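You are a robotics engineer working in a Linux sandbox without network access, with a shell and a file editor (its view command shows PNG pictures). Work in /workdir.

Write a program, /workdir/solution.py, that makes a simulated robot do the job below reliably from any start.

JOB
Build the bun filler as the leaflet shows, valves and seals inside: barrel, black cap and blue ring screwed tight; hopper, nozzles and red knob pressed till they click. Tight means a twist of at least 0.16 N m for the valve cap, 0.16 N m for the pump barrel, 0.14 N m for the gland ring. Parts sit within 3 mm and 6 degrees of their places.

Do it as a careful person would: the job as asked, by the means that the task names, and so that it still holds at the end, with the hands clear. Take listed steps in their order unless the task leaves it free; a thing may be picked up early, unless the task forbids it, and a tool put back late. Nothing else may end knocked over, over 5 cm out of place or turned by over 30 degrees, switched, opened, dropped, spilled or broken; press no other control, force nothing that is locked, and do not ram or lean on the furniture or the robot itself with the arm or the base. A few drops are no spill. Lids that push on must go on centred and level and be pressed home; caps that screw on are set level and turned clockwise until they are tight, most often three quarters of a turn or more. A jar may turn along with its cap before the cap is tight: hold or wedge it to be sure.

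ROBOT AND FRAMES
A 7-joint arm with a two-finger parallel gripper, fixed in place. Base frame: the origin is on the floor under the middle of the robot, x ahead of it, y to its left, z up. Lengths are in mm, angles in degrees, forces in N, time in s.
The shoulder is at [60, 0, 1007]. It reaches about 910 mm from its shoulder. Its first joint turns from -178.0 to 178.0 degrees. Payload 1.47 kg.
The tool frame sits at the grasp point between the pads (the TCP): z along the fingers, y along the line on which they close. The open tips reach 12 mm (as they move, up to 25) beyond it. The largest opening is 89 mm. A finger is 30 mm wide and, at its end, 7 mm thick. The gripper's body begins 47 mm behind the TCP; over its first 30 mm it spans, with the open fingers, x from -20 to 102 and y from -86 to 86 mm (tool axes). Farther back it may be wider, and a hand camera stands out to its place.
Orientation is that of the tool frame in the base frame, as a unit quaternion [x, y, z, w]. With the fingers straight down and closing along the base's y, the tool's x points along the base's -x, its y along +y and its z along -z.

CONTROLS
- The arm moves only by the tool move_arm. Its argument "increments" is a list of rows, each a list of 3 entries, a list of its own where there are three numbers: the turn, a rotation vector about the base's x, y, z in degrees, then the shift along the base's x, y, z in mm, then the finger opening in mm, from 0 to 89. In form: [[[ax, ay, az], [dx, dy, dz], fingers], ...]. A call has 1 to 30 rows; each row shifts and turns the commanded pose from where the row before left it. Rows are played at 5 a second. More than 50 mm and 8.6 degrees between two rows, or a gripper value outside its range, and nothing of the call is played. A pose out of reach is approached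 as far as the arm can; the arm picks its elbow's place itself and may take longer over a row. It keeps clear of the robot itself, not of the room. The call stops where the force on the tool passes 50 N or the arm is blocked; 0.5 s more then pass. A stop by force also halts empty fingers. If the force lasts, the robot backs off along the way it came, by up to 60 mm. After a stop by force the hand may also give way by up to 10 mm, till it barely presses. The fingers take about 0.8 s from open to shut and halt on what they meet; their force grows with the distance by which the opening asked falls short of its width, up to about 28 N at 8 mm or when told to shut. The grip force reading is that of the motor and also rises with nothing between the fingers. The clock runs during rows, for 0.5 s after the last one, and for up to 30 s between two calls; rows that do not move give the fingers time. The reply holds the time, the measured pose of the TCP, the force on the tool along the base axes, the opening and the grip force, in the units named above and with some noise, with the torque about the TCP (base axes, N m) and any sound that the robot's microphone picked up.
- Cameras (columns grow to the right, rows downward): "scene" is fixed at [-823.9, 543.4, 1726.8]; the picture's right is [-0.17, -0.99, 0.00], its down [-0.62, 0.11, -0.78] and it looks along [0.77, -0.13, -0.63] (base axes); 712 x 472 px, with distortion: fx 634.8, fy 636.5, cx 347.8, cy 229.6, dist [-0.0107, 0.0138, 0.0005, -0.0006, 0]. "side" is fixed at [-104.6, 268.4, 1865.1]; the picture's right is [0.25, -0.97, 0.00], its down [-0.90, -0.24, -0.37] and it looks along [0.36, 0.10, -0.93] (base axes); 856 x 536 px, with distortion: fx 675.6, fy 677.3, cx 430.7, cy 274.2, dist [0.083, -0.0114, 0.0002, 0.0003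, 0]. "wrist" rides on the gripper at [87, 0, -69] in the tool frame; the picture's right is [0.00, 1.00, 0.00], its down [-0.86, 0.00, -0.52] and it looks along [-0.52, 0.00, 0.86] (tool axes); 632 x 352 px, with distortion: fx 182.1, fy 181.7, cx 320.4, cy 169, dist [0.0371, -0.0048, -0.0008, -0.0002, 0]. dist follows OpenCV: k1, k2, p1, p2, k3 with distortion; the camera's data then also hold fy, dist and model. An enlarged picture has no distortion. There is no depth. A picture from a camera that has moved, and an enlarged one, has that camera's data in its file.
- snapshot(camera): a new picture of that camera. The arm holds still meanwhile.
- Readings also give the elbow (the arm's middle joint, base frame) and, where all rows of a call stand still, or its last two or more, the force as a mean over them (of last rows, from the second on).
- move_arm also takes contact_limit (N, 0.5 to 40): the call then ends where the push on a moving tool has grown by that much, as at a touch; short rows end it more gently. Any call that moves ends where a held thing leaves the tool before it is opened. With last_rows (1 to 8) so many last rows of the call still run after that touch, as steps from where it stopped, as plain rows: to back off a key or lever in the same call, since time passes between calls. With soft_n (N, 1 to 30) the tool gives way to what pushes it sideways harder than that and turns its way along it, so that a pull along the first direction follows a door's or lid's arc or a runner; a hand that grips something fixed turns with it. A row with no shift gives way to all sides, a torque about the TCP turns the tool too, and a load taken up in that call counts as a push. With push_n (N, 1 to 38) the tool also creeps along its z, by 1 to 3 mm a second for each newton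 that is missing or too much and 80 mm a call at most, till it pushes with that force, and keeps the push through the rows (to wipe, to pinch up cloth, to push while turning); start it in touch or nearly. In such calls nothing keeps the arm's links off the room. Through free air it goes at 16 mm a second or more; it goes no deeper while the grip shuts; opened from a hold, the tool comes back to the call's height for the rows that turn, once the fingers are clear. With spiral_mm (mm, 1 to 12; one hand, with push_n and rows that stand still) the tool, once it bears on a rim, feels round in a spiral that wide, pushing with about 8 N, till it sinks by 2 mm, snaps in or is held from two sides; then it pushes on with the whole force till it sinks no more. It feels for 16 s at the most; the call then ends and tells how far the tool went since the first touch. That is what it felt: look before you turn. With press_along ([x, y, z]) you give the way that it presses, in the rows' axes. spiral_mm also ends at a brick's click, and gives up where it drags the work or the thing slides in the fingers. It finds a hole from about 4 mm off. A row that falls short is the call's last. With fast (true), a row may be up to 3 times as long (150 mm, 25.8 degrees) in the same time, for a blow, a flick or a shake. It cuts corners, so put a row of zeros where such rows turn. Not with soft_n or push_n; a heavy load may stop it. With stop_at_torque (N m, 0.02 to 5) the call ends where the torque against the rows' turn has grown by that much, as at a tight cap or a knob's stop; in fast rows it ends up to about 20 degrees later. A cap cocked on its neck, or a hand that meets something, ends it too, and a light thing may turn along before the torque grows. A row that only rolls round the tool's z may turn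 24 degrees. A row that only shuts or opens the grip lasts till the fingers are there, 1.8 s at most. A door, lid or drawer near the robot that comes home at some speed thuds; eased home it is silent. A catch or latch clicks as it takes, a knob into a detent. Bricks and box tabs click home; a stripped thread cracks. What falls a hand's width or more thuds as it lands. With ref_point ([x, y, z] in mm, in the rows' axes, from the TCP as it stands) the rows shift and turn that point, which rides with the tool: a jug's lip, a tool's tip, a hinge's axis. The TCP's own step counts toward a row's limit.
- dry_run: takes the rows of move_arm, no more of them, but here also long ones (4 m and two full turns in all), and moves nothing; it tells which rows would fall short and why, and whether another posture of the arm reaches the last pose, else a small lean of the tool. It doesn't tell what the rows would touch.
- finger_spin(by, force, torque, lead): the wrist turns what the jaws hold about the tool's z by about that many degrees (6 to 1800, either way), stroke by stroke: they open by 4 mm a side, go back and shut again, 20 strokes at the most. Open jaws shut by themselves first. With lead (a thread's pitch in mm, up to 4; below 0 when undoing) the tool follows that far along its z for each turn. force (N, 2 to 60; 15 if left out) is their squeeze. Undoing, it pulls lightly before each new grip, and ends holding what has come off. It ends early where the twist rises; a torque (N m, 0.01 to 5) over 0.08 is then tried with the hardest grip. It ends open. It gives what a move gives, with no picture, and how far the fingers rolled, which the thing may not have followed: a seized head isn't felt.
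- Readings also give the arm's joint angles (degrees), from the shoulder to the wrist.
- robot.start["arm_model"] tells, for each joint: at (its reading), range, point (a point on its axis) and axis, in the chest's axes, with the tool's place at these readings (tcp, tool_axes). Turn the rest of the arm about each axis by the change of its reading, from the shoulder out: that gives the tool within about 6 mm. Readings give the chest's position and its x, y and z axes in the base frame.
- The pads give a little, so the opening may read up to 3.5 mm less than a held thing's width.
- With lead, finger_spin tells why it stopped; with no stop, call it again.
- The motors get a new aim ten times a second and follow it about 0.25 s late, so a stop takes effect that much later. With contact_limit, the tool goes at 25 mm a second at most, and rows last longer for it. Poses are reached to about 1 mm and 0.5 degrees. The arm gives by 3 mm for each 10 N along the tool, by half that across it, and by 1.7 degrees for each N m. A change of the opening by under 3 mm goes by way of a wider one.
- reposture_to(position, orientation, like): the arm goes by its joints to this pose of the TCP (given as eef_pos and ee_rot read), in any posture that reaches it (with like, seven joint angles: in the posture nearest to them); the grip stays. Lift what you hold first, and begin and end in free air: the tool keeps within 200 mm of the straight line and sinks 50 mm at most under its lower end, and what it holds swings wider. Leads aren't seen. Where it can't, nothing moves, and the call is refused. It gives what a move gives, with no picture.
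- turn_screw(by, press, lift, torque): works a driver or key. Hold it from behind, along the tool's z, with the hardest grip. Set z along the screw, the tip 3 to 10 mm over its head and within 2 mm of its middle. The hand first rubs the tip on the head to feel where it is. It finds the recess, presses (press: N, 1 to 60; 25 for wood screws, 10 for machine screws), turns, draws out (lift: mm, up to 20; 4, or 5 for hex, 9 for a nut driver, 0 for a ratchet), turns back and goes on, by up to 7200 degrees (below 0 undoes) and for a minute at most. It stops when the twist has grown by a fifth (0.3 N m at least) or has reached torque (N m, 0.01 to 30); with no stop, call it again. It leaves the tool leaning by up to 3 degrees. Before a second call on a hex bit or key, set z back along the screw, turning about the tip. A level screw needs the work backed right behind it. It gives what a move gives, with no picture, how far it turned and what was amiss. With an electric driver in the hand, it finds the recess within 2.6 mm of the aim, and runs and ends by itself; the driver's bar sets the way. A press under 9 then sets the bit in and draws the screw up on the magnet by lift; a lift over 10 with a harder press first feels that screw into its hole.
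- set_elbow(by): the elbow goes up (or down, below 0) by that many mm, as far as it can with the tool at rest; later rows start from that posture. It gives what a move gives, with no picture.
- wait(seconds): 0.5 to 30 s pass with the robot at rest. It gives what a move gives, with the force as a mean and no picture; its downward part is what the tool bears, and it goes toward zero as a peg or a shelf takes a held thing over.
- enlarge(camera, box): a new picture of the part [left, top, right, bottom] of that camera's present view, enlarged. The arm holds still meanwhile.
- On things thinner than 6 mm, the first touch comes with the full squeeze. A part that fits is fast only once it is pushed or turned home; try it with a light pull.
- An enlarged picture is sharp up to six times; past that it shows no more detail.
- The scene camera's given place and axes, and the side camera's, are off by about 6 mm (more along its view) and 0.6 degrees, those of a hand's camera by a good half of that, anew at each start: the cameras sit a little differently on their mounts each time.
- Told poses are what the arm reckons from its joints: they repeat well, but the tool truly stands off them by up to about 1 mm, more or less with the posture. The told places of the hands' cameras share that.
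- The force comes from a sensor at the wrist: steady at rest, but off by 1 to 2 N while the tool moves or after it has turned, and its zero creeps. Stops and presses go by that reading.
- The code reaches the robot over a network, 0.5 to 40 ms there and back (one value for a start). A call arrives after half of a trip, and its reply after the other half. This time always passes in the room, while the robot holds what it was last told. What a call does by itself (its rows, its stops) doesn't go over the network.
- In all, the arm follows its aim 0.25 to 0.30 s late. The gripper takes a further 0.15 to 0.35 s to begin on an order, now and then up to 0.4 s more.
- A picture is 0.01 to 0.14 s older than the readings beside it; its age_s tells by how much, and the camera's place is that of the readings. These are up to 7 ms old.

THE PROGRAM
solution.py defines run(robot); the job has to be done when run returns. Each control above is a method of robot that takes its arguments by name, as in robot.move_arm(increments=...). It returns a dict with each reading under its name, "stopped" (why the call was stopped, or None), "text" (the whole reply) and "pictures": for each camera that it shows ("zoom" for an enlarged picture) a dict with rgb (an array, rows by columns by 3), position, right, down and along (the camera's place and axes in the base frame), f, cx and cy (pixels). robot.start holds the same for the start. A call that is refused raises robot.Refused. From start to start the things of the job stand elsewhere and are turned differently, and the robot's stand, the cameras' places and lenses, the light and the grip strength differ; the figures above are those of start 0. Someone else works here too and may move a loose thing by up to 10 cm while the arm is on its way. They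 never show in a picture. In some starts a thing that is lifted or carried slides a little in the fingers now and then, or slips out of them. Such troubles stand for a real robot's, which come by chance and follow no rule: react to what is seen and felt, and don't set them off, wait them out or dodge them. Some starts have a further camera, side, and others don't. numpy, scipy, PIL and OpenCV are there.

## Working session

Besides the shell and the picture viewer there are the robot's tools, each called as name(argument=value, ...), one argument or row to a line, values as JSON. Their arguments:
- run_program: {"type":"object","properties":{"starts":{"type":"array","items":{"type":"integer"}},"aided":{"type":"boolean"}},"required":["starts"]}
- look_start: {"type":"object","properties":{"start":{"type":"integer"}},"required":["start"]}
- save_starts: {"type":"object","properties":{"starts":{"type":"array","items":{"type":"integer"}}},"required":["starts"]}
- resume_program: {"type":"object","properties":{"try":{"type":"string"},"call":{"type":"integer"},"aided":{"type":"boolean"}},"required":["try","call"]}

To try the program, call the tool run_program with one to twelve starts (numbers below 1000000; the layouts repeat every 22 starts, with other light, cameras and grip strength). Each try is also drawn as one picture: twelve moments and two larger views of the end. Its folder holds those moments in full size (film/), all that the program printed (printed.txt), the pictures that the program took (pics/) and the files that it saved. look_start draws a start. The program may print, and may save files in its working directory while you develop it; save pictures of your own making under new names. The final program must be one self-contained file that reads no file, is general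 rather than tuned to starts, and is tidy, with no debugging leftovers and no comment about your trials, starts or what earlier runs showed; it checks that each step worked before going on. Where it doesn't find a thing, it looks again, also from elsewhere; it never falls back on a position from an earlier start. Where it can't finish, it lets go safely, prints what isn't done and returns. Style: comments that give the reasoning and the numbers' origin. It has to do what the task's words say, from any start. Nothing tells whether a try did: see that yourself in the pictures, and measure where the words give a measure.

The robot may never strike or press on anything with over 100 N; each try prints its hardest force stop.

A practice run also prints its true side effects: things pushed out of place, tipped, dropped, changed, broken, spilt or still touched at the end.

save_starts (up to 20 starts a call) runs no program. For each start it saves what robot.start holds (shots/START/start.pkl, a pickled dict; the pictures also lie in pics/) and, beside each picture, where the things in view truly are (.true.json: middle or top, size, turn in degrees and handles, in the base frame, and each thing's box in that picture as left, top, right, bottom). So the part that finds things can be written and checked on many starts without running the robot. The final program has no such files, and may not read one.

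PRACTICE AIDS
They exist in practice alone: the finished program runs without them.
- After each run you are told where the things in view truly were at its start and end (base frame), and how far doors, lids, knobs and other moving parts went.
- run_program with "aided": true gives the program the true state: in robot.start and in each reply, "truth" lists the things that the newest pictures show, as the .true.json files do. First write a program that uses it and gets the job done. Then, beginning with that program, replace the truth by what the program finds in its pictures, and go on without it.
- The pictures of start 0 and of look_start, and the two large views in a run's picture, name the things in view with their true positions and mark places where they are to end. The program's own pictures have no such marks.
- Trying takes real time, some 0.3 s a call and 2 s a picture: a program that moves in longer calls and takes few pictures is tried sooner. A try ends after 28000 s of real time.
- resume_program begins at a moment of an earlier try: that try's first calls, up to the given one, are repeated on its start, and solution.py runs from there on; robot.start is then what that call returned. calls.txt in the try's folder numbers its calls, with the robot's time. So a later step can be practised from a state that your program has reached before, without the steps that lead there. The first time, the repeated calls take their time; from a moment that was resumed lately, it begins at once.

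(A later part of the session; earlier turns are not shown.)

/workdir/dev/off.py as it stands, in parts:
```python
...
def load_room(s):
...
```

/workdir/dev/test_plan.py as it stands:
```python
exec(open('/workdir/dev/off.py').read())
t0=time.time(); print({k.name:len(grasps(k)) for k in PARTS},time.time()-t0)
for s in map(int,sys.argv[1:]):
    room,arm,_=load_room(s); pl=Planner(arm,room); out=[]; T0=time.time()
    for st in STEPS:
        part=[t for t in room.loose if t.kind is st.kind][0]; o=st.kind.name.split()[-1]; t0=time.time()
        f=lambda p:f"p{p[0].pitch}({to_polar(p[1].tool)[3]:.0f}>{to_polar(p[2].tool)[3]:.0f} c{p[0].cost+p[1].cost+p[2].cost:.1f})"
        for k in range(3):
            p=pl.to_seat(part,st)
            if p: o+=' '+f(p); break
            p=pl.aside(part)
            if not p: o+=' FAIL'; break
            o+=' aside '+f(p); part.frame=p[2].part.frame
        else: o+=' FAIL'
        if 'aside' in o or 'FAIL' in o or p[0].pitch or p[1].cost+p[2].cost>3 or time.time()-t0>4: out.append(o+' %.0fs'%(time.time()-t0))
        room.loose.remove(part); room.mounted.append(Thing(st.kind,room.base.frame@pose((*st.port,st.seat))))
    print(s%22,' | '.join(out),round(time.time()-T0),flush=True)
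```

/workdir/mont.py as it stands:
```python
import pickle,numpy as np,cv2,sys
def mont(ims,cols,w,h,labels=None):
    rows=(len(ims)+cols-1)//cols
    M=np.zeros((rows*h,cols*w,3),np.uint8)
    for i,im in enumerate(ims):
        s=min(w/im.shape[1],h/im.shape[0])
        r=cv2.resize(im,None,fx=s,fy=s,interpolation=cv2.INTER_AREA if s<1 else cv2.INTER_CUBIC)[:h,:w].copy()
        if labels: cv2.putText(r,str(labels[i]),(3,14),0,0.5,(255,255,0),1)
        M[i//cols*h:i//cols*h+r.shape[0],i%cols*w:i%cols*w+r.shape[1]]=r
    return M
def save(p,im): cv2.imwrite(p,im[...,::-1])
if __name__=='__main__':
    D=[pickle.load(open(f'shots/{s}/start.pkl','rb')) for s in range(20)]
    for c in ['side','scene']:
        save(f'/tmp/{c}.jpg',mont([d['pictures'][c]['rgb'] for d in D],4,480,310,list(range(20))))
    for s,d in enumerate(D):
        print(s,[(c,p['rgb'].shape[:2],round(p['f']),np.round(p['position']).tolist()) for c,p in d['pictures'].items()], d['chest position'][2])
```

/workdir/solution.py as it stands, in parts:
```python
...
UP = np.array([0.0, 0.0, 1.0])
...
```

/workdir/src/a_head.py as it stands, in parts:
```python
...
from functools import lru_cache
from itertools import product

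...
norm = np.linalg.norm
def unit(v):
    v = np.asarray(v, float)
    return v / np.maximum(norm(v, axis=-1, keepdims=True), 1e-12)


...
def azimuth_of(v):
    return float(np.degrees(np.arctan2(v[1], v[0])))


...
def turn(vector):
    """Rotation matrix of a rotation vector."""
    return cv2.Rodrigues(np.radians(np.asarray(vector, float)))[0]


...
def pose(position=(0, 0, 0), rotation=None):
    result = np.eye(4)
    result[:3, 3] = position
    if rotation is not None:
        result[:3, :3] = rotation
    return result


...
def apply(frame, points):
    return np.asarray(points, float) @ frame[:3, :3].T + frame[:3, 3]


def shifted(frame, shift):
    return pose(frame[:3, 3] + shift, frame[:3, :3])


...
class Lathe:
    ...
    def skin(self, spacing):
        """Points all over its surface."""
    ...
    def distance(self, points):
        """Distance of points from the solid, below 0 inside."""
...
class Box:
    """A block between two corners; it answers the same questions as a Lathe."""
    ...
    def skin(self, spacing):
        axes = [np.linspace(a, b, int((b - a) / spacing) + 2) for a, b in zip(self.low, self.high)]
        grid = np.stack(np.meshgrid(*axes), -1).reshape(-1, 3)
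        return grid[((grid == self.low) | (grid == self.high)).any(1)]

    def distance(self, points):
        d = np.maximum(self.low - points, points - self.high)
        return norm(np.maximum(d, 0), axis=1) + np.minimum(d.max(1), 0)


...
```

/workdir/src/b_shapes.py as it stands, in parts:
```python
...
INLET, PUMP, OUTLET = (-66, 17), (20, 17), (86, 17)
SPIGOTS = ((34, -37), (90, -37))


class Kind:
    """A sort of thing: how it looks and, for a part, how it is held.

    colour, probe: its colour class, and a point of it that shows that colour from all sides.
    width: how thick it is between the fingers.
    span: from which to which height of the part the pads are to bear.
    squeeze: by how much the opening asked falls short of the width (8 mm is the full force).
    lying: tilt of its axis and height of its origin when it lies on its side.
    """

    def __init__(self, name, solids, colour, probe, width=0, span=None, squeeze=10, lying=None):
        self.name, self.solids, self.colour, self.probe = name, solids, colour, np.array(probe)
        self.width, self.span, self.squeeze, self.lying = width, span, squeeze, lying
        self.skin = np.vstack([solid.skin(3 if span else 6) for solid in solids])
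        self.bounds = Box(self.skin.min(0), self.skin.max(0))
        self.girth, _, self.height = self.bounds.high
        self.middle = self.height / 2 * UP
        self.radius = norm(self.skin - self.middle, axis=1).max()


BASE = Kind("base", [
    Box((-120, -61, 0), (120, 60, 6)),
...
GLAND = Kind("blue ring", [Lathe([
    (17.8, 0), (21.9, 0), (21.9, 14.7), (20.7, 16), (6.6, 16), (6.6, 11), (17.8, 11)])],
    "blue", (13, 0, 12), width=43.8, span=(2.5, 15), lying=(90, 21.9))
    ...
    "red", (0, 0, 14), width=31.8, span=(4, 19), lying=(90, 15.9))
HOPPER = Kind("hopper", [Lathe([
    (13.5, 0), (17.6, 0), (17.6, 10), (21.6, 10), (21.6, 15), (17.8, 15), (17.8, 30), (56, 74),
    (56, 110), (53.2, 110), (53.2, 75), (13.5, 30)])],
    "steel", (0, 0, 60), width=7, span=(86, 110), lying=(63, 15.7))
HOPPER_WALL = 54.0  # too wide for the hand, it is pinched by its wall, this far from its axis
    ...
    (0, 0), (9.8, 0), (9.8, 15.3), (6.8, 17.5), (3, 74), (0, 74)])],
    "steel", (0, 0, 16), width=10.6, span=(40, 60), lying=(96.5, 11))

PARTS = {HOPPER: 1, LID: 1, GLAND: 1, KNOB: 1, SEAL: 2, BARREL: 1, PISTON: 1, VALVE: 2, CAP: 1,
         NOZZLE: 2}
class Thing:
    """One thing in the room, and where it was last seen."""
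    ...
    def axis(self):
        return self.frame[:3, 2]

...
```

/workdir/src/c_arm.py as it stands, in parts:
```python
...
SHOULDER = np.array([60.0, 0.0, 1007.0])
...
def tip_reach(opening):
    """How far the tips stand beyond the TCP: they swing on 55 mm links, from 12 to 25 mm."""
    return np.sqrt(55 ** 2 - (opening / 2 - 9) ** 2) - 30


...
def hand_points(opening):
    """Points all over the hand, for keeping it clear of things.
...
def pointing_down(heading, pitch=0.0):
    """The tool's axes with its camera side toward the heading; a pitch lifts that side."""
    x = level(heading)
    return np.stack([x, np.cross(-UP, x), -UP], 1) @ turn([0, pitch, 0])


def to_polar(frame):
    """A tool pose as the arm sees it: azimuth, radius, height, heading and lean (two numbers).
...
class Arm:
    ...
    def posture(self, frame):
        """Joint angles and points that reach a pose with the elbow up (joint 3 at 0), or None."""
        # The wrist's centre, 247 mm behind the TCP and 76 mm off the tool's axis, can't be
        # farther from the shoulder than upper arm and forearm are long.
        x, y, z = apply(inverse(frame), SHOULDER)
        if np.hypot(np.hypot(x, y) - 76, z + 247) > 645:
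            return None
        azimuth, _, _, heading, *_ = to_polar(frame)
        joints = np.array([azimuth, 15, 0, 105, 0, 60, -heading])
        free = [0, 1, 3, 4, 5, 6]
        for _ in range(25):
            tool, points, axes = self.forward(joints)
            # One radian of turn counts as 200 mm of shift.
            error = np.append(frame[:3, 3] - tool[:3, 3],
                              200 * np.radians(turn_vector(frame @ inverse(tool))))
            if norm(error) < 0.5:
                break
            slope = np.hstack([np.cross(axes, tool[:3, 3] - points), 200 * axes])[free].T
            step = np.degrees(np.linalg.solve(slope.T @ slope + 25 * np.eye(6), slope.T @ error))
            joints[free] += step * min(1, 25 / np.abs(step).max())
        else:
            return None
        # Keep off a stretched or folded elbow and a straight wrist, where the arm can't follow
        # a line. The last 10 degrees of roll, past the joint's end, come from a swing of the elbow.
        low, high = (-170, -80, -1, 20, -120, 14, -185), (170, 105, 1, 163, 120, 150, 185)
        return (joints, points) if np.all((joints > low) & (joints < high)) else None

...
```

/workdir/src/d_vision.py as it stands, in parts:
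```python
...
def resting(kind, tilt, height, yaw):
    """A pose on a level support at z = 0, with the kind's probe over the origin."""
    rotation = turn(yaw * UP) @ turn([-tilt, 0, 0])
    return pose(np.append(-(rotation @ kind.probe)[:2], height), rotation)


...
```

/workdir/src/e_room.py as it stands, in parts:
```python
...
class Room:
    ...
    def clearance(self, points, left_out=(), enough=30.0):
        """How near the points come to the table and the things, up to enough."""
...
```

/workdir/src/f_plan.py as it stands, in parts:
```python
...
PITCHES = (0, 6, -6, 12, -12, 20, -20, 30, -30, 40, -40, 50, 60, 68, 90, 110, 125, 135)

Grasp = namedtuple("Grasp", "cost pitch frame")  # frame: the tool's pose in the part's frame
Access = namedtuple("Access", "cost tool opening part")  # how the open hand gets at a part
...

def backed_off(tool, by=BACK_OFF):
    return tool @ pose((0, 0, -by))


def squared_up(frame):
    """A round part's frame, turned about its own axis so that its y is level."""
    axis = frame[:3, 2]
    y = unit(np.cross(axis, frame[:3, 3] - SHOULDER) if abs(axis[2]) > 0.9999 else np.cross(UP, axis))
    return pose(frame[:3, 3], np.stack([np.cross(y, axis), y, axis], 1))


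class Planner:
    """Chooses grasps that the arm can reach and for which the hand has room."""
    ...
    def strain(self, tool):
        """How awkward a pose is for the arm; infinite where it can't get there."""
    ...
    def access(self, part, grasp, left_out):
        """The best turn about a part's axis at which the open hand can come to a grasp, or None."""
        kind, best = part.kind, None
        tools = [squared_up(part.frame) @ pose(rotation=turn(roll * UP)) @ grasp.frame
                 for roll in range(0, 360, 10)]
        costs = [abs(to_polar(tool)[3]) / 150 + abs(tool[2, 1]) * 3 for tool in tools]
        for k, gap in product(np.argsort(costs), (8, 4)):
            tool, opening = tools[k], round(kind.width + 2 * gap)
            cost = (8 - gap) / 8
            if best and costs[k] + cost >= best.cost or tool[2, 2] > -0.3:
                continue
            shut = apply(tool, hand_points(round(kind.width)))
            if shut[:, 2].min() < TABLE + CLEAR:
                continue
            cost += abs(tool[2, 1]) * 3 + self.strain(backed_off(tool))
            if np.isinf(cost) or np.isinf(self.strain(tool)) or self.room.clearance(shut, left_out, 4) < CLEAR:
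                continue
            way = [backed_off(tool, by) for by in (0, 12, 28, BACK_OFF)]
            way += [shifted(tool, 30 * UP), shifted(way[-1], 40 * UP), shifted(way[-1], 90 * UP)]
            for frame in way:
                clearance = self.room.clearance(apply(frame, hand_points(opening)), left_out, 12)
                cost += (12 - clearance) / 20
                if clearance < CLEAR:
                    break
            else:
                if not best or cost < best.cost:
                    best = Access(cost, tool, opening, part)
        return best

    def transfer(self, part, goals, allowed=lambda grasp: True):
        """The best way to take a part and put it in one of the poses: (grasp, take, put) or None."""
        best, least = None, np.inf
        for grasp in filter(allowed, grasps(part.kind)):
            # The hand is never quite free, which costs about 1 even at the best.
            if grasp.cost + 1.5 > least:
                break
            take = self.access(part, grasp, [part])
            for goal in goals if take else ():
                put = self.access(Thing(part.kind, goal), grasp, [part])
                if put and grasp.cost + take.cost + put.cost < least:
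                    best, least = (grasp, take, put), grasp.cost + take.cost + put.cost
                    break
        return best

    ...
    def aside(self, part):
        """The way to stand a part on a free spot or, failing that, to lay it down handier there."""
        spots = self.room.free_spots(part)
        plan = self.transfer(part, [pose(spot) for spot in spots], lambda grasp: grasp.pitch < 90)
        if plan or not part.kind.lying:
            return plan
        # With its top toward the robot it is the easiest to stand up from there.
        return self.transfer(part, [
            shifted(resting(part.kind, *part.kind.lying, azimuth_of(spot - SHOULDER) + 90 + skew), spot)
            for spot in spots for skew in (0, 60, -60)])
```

```bash
cd /workdir && python - <<'EOF'
s=open('src/f_plan.py').read()
old=s[s.index('Grasp = namedtuple'):s.index('def backed_off')]
new='''Grasp = namedtuple("Grasp", "cost pitch width frame")  # frame: the tool in the part's frame
Access = namedtuple("Access", "cost tool opening part")  # how the open hand gets at a part


@lru_cache(maxsize=None)
def grasps(kind):
    """The ways to hold a part with the fingers closing square to its axis, the firmest first."""
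    low, high = kind.span
    heights, ways = np.linspace(low, high, 30), []
    widths = np.linspace(*np.broadcast_to(kind.width, 2), 30)
    for pitch, side in product(PITCHES, (HOPPER_WALL, -HOPPER_WALL) if kind is HOPPER else (0,)):
        rotation, options = pointing_down(0, pitch), []
        corners = np.array([[-16, 0, 0], [16, 0, 0]]) @ rotation.T
        onward, centred = np.copysign(1, pitch), abs(corners[0, 0])
        # A grasp is set by how far down the part the tips' corners reach and how far past its
        # axis: the first is limited where the part stands, the second where it lies.
        for bottom, past in product(np.unique([1, low / 2, low, low + 3, (low + high) / 2]),
                                    (4.7, 7, 12, 20, 30, centred, 1.6 * centred)):
            tips = np.array([onward * (past - centred), side, bottom - corners[:, 2].min()])
            x, _, z = ((np.outer(heights, UP) + [0, side, 0] - tips) @ rotation).T
            held = (abs(x) < 14) & (z < 0.01) & (z > -35)
            firmness = min(held.mean() * (high - low) / min(high - low, 18), 1)
            if firmness < 0.45 or bottom < low and abs(pitch) < 20:
                continue
            width = widths[held].max()
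            frame = pose(tips, rotation) @ pose((0, 0, -tip_reach(width)))
            hand = apply(frame, hand_points(round(width + 2.4)))
            if kind.solids[0].distance(hand[kind.bounds.distance(hand) < 1]).min(initial=1) > 0.6:
                cost = abs(pitch) / 10 + 4 * (1 - firmness) + abs(x[held].mean()) / 12 + abs(bottom - low) / 30
                options.append(([cost, -bottom, past * (pitch >= 50)], Grasp(cost, pitch, width, frame)))
        kept = []
        for marks, grasp in sorted(options, key=lambda option: option[0]):
            if not any(np.all(np.less_equal(other, marks)) for other in kept):
                kept.append(marks)
                ways.append(grasp)
    return sorted(ways, key=lambda grasp: grasp.cost)


'''
s=s.replace(old,new)
s=s.replace("kind, best = part.kind, None","best = None").replace("round(kind.width + 2 * gap)","round(grasp.width + 2 * gap)").replace("hand_points(round(kind.width)))","hand_points(round(grasp.width)))")
s=s.replace('''            # The hand is never quite free, which costs about 1 even at the best.
            if grasp.cost + 1.5 > least:
                break
''','''            if grasp.cost > least or best and grasp.cost > best[0].cost + 0.75:
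                break
''')
open('src/f_plan.py','w').write(s)
s=open('src/b_shapes.py').read()
s=s.replace("width=10.6, span=(40, 60), lying=(96.5, 11)","width=(13, 8), span=(22, 60), lying=(96.5, 11.5)")
s=s.replace("    width: how thick it is between the fingers.\n    span: from which to which height of the part the pads are to bear.\n","    span: from which to which height of the part the pads may bear.\n    width: how thick it is there (a cone: at both ends).\n")
open('src/b_shapes.py','w').write(s)
EOF
timeout 550 python dev/test_plan.py 44 45 46 47 48 49 50 51 52 53 > /tmp/a.txt 2>&1 & timeout 550 python dev/test_plan.py 54 55 56 57 58 59 60 61 62 63 > /tmp/b.txt 2>&1; wait; cat /tmp/a.txt /tmp/b.txt
```

```text
{'hopper': 20, 'lid': 36, 'blue ring': 119, 'red knob': 118, 'seal': 119, 'barrel': 95, 'piston': 86, 'valve': 85, 'black cap': 110, 'nozzle': 97} 1.9720256328582764
0 ring aside p-6(36>0 c2.2) p0(-0>-0 c0.2) 1s | knob p6(40>-0 c1.7) 0s | nozzle p-6(-0>-150 c3.0) 7s | nozzle aside p60(-41>112 c10.4) p0(-0>0 c0.2) 3s 14
1 valve p-30(-130>-20 c6.0) 2s | hopper aside p50(24>44 c9.3) p0(-5>-4 c0.1) 1s 5
2 valve p6(-10>0 c1.7) 0s | hopper p20(6>3 c5.1) 0s 4
3 valve p6(0>0 c1.7) 0s | cap aside p30(2>-30 c5.1) p0(0>-0 c0.0) 3s | seal p6(0>-0 c2.1) 0s | piston p6(0>0 c0.9) 0s | knob p6(0>0 c1.4) 0s | lid p12(0>-0 c2.1) 0s | nozzle p0(0>-170 c4.3) 2s 6
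4 valve p6(-0>0 c1.6) 0s | hopper p30(-4>-5 c6.2) 0s 3
5 cap aside p6(-0>0 c1.1) p0(-0>-0 c0.0) 0s | hopper p20(27>-25 c5.2) 0s | lid p6(38>-0 c1.5) 0s 4
6 valve p12(-10>0 c2.8) 1s | cap aside p60(34>-102 c8.4) p0(-0>-0 c0.0) 6s | ring aside p30(-0>30 c5.4) p0(-0>-0 c0.2) 6s | hopper aside p50(64>-44 c10.1) p0(5>4 c0.1) 2s | nozzle p6(-20>-40 c1.2) 1s 17
7 hopper aside p50(17>-55 c9.3) p0(-3>-4 c0.0) 1s 4
8 barrel aside p-20(-0>-0 c2.4) p0(-0>0 c0.3) 3s | hopper p30(-4>4 c6.5) 0s 8
9 ring aside p-6(24>-0 c2.2) p0(-0>0 c0.2) 2s 5
{'hopper': 20, 'lid': 36, 'blue ring': 119, 'red knob': 118, 'seal': 119, 'barrel': 95, 'piston': 86, 'valve': 85, 'black cap': 110, 'nozzle': 97} 1.8825404644012451
10 valve aside p68(-45>102 c10.1) p0(-0>0 c0.3) 1s | nozzle p-6(-70>20 c1.3) 3s 5
11 barrel aside p125(5>-119 c16.7) aside p90(-117>-117 c11.6) aside p50(-117>51 c6.8) FAIL 12s 16
12 barrel aside p90(49>-117 c10.6) aside p60(-116>-91 c7.6) p0(0>0 c0.0) 4s | hopper FAIL 1s 6
13 hopper p20(4>-4 c5.1) 0s | nozzle aside p90(-164>-118 c12.1) aside p60(-117>102 c10.6) p0(-0>-40 c0.3) 4s 7
14 ring aside p20(8>20 c3.9) p0(0>0 c0.2) 5s | nozzle p6(0>0 c0.8) 0s 7
15 nozzle aside p90(-48>-117 c10.5) aside p60(-117>112 c10.6) p0(-0>-160 c3.3) 6s 8
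16 valve p6(-0>0 c1.7) 0s | hopper p20(4>5 c4.9) 0s | lid p6(-0>0 c1.2) 0s | nozzle p30(-0>-81 c4.2) 1s 3
17 hopper p20(-4>-5 c4.9) 0s | nozzle p0(0>-160 c3.1) 1s 3
18 knob p30(15>20 c4.4) 1s | hopper p20(16>5 c5.0) 0s 4
19 barrel aside p6(0>0 c0.8) p0(0>0 c0.0) 0s | ring aside p12(-34>0 c3.3) p0(0>0 c0.2) 3s 6
```

```bash
cd /workdir && cat >> dev/off.py <<'EOF'
def topdown(room,extra=()):
    im=np.full((560,600,3),255,np.uint8); P=lambda p:(((np.asarray(p)[...,:2]+[200,250])/2*[1,-1]+[0,559]).astype(int))
    cv2.polylines(im,[cv2.convexHull(P(room.table))],True,(200,150,100))
    for r in (400,715): cv2.circle(im,tuple(P(SHOULDER)),r//2,(200,200,200))
    C={'blue':(0,0,255),'red':(255,0,0),'dark':(0,0,0),'steel':(0,150,150),'grey':(190,190,190),'pale':(220,200,120)}
    for t in room.things:
        q=P(apply(t.frame,t.kind.skin)); q=q[(q>=0).all(1)&(q<[600,560]).all(1)]; im[q[:,1],q[:,0]]=C[t.kind.colour]
        if t.kind in PARTS and t.axis[2]<.99: cv2.arrowedLine(im,tuple(P(t.middle)),tuple(P(t.middle+80*unit(t.axis*[1,1,0]))),(255,0,255))
    for e in extra:
        q=P(e); q=q[(q>=0).all(1)&(q<[600,560]).all(1)]; im[q[:,1],q[:,0]]=(0,200,0)
    return im
EOF
cat > /tmp/t7.py <<'EOF'
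exec(open('/workdir/dev/off.py').read())
ims=[]
for s in (44,55,56,57,53,47):
    room,arm,_=load_room(s); ims.append(topdown(room)); pl=Planner(arm,room)
    if s in(44,53):
        part=[t for t in room.loose if t.kind is GLAND][0]
        for g in [g for g in grasps(GLAND) if g.pitch==0]:
            for roll in (0,90,180,270):
                tool=squared_up(part.frame)@pose(rotation=turn(roll*UP))@g.frame
                print(s,g.frame[:3,3].round(),roll,to_polar(tool).round(),pl.strain(tool),[round(room.clearance(apply(tool,hand_points(w)),[part]),1) for w in (44,52,60)])
save('/tmp/m.png',mont(ims,3,600,560,[0,11,12,13,9,3]))
EOF
python /tmp/t7.py
```

```text
44 [ 0.  0. 26.] 0 [   9.  400.  771. -144.   10.  -14.] inf [np.float64(4.9), np.float64(6.0), np.float64(7.4)]
44 [ 0.  0. 26.] 90 [  9. 400. 771. -54.  10. -14.] inf [np.float64(2.7), np.float64(2.6), np.float64(2.9)]
44 [ 0.  0. 26.] 180 [  9. 400. 771.  36.  10. -14.] inf [np.float64(4.9), np.float64(6.0), np.float64(7.4)]
44 [ 0.  0. 26.] 270 [  9. 400. 771. 126.  10. -14.] inf [np.float64(2.7), np.float64(2.6), np.float64(2.9)]
44 [ 0.  0. 29.] 0 [   9.  400.  774. -144.   10.  -14.] inf [np.float64(7.9), np.float64(9.0), np.float64(10.4)]
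44 [ 0.  0. 29.] 90 [  9. 400. 774. -54.  10. -14.] inf [np.float64(5.6), np.float64(5.5), np.float64(5.7)]
44 [ 0.  0. 29.] 180 [  9. 400. 774.  36.  10. -14.] inf [np.float64(7.9), np.float64(9.0), np.float64(10.4)]
44 [ 0.  0. 29.] 270 [  9. 400. 774. 126.  10. -14.] inf [np.float64(5.6), np.float64(5.5), np.float64(5.7)]
44 [ 0.  0. 32.] 0 [   9.  399.  777. -144.   10.  -14.] inf [np.float64(11.1), np.float64(12.2), np.float64(13.7)]
44 [ 0.  0. 32.] 90 [  9. 399. 777. -54.  10. -14.] inf [np.float64(8.7), np.float64(8.6), np.float64(8.9)]
44 [ 0.  0. 32.] 180 [  9. 399. 777.  36.  10. -14.] inf [np.float64(11.1), np.float64(12.2), np.float64(13.7)]
44 [ 0.  0. 32.] 270 [  9. 399. 777. 126.  10. -14.] inf [np.float64(8.7), np.float64(8.6), np.float64(8.9)]
53 [ 0.  0. 26.] 0 [  18.  406.  770. -156.    4.  -10.] inf [np.float64(4.0), np.float64(5.0), np.float64(6.4)]
53 [ 0.  0. 26.] 90 [ 18. 406. 770. -66.   4. -10.] inf [np.float64(1.4), np.float64(-1.5), np.float64(0.1)]
53 [ 0.  0. 26.] 180 [ 18. 406. 770.  24.   4. -10.] inf [np.float64(4.0), np.float64(5.0), np.float64(6.4)]
53 [ 0.  0. 26.] 270 [ 18. 406. 770. 114.   4. -10.] inf [np.float64(1.4), np.float64(-1.5), np.float64(0.1)]
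53 [ 0.  0. 29.] 0 [  18.  406.  773. -156.    4.  -10.] inf [np.float64(7.0), np.float64(8.0), np.float64(9.4)]
53 [ 0.  0. 29.] 90 [ 18. 406. 773. -66.   4. -10.] inf [np.float64(2.0), np.float64(1.5), np.float64(2.8)]
53 [ 0.  0. 29.] 180 [ 18. 406. 773.  24.   4. -10.] inf [np.float64(7.0), np.float64(8.0), np.float64(9.4)]
53 [ 0.  0. 29.] 270 [ 18. 406. 773. 114.   4. -10.] inf [np.float64(2.0), np.float64(1.5), np.float64(2.8)]
53 [ 0.  0. 32.] 0 [  18.  405.  776. -156.    4.  -10.] inf [np.float64(10.2), np.float64(11.2), np.float64(12.7)]
53 [ 0.  0. 32.] 90 [ 18. 405. 776. -66.   4. -10.] inf [np.float64(3.8), np.float64(4.6), np.float64(5.9)]
53 [ 0.  0. 32.] 180 [ 18. 405. 776.  24.   4. -10.] inf [np.float64(10.2), np.float64(11.2), np.float64(12.7)]
53 [ 0.  0. 32.] 270 [ 18. 405. 776. 114.   4. -10.] inf [np.float64(3.8), np.float64(4.6), np.float64(5.9)]
```

View /tmp/m.png

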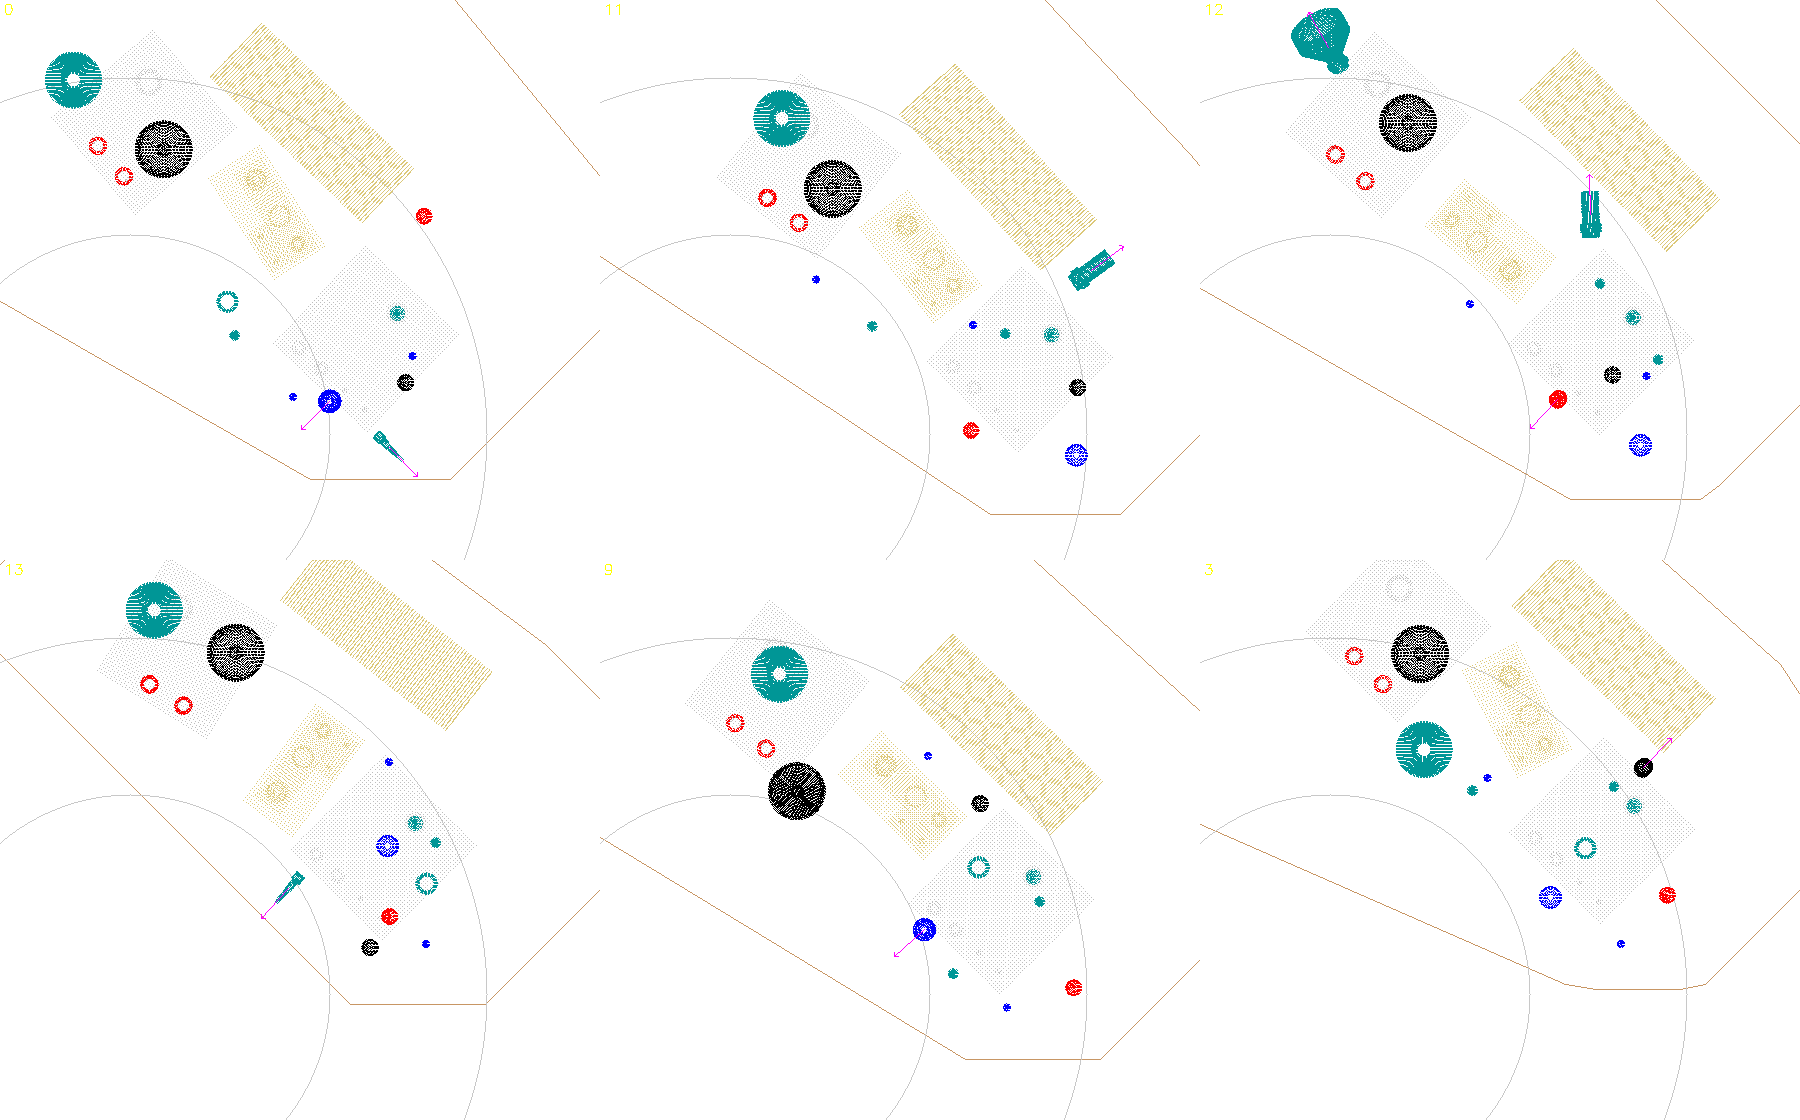

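```bash
cd /workdir && python - <<'EOF'
import re
s=open('src/b_shapes.py').read()
old=s[s.index('class Kind:'):s.index('BASE = Kind')]
new='''# Where the pads may bear on a part: from which height to which, how thick it is there (a cone:
# at both ends), how far off its axis that is, and how much worse it is than a good hold.
Hold = namedtuple("Hold", "low high width side handicap", defaults=(0, 0))


class Kind:
    """A sort of thing: how it looks and, for a part, how it is held.

    colour, probe: its colour class, and a point of it that shows that colour from all sides.
    squeeze: by how much the opening asked falls short of the width (8 mm is the full force).
    lying: tilt of its axis and height of its origin when it lies on its side.
    """

    def __init__(self, name, solids, colour, probe, holds=(), squeeze=10, lying=None):
        self.name, self.solids, self.colour, self.probe = name, solids, colour, np.array(probe)
        self.holds, self.squeeze, self.lying = holds, squeeze, lying
        self.skin = np.vstack([solid.skin(3 if holds else 6) for solid in solids])
        self.bounds = Box(self.skin.min(0), self.skin.max(0))
        self.girth, _, self.height = self.bounds.high
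        self.middle = self.height / 2 * UP
        self.radius = norm(self.skin - self.middle, axis=1).max()


'''
s=s.replace(old,new).replace("((34, -37), (90, -37))\n\n\n","((34, -37), (90, -37))\n\n")
s=s.replace("width=7, span=(86, 110), ","[\n        Hold(86, 110, 7, 54), Hold(86, 110, 7, -54), Hold(10, 15, 43.2, handicap=10)], ")
s=re.sub(r"HOPPER_WALL = .*\n","",s).replace('HOPPER = Kind','# Too wide for the hand, the hopper is pinched by its wall; out of reach there, by its flange.\nHOPPER = Kind')
s=re.sub(r"width=(\(.*?\)|[\d.]+), span=\((.*?)\)",r"[Hold(\2, \1)]",s)
open('src/b_shapes.py','w').write(s)
s=open('src/f_plan.py').read()
s=s.replace('''    low, high = kind.span
    heights, ways = np.linspace(low, high, 30), []
    widths = np.linspace(*np.broadcast_to(kind.width, 2), 30)
    for pitch, side in product(PITCHES, (HOPPER_WALL, -HOPPER_WALL) if kind is HOPPER else (0,)):
''','''    ways = []
    for pitch, (low, high, widths, side, handicap) in product(PITCHES, kind.holds):
        heights, widths = np.linspace(low, high, 30), np.linspace(*np.broadcast_to(widths, 2), 30)
''')
s=s.replace("cost = abs(pitch) / 10 + 4 * (1 - firmness) + abs(x[held].mean()) / 12 + abs(bottom - low) / 30","cost = (handicap + abs(pitch) / 10 + 4 * (1 - firmness) + abs(x[held].mean()) / 12\n                        + abs(bottom - low) / 30)")
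s=s.replace("np.unique([1, low / 2,","np.unique([-4, 1, low / 2,")
old=s[s.index("        # With its top toward"):]
new='''        # With its top more or less toward the robot it is the easiest to stand up from there.
        goals = (shifted(resting(part.kind, *part.kind.lying, azimuth_of(spot - SHOULDER) + 90 + skew), spot)
                 for spot in spots for skew in (70, -70, 30, -30))
        handy = (goal for goal in goals
                 if self.room.clearance(apply(goal, part.kind.skin) + 3 * UP, [part], 3) > 1
                 and any(self.access(Thing(part.kind, goal), grasp, [part])
                         for grasp in grasps(part.kind) if 30 <= grasp.pitch < 90))
        return self.transfer(part, list(islice(handy, 4)))
'''
s=s.replace(old,new)
open('src/f_plan.py','w').write(s)
s=open('src/a_head.py').read().replace("import product","import islice, product"); open('src/a_head.py','w').write(s)
s=open('src/c_arm.py').read().replace("(170, 105, 1, 163,","(170, 105, 1, 172,"); open('src/c_arm.py','w').write(s)
EOF
timeout 550 python dev/test_plan.py 55 44 52 > /tmp/a.txt 2>&1 & timeout 550 python dev/test_plan.py 56 57 59 > /tmp/b.txt 2>&1; wait; cat /tmp/a.txt /tmp/b.txt
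```

```text
{'hopper': 73, 'lid': 36, 'blue ring': 136, 'red knob': 135, 'seal': 146, 'barrel': 95, 'piston': 86, 'valve': 85, 'black cap': 117, 'nozzle': 97} 2.475144147872925
11 barrel aside p125(8>-108 c16.5) aside p50(-106>51 c6.8) p0(0>0 c0.0) 11s 14
0 ring aside p-6(36>0 c2.2) p0(-0>-0 c0.2) 1s | knob p6(40>-0 c1.7) 0s | nozzle p0(0>-170 c4.1) 2s | nozzle aside p60(-41>112 c10.4) p0(-0>0 c0.2) 3s 8
8 barrel aside p-6(0>-0 c1.0) p0(-0>0 c0.3) 2s | hopper p30(-4>4 c6.5) 0s 7
{'hopper': 73, 'lid': 36, 'blue ring': 136, 'red knob': 135, 'seal': 146, 'barrel': 95, 'piston': 86, 'valve': 85, 'black cap': 117, 'nozzle': 97} 2.48093318939209
12 barrel aside p90(50>-107 c10.3) aside p60(-106>-92 c8.4) p0(0>0 c0.0) 4s | hopper aside p68(31>-114 c18.4) p0(75>6 c0.9) 2s 8
13 hopper p20(4>-4 c5.1) 0s | nozzle aside p90(-164>-108 c11.9) aside p60(-107>102 c10.6) p0(-0>-40 c0.3) 9s 12
15 nozzle aside p90(-49>-107 c10.4) aside p60(-106>112 c10.6) p0(-0>-160 c3.3) 10s 12
```

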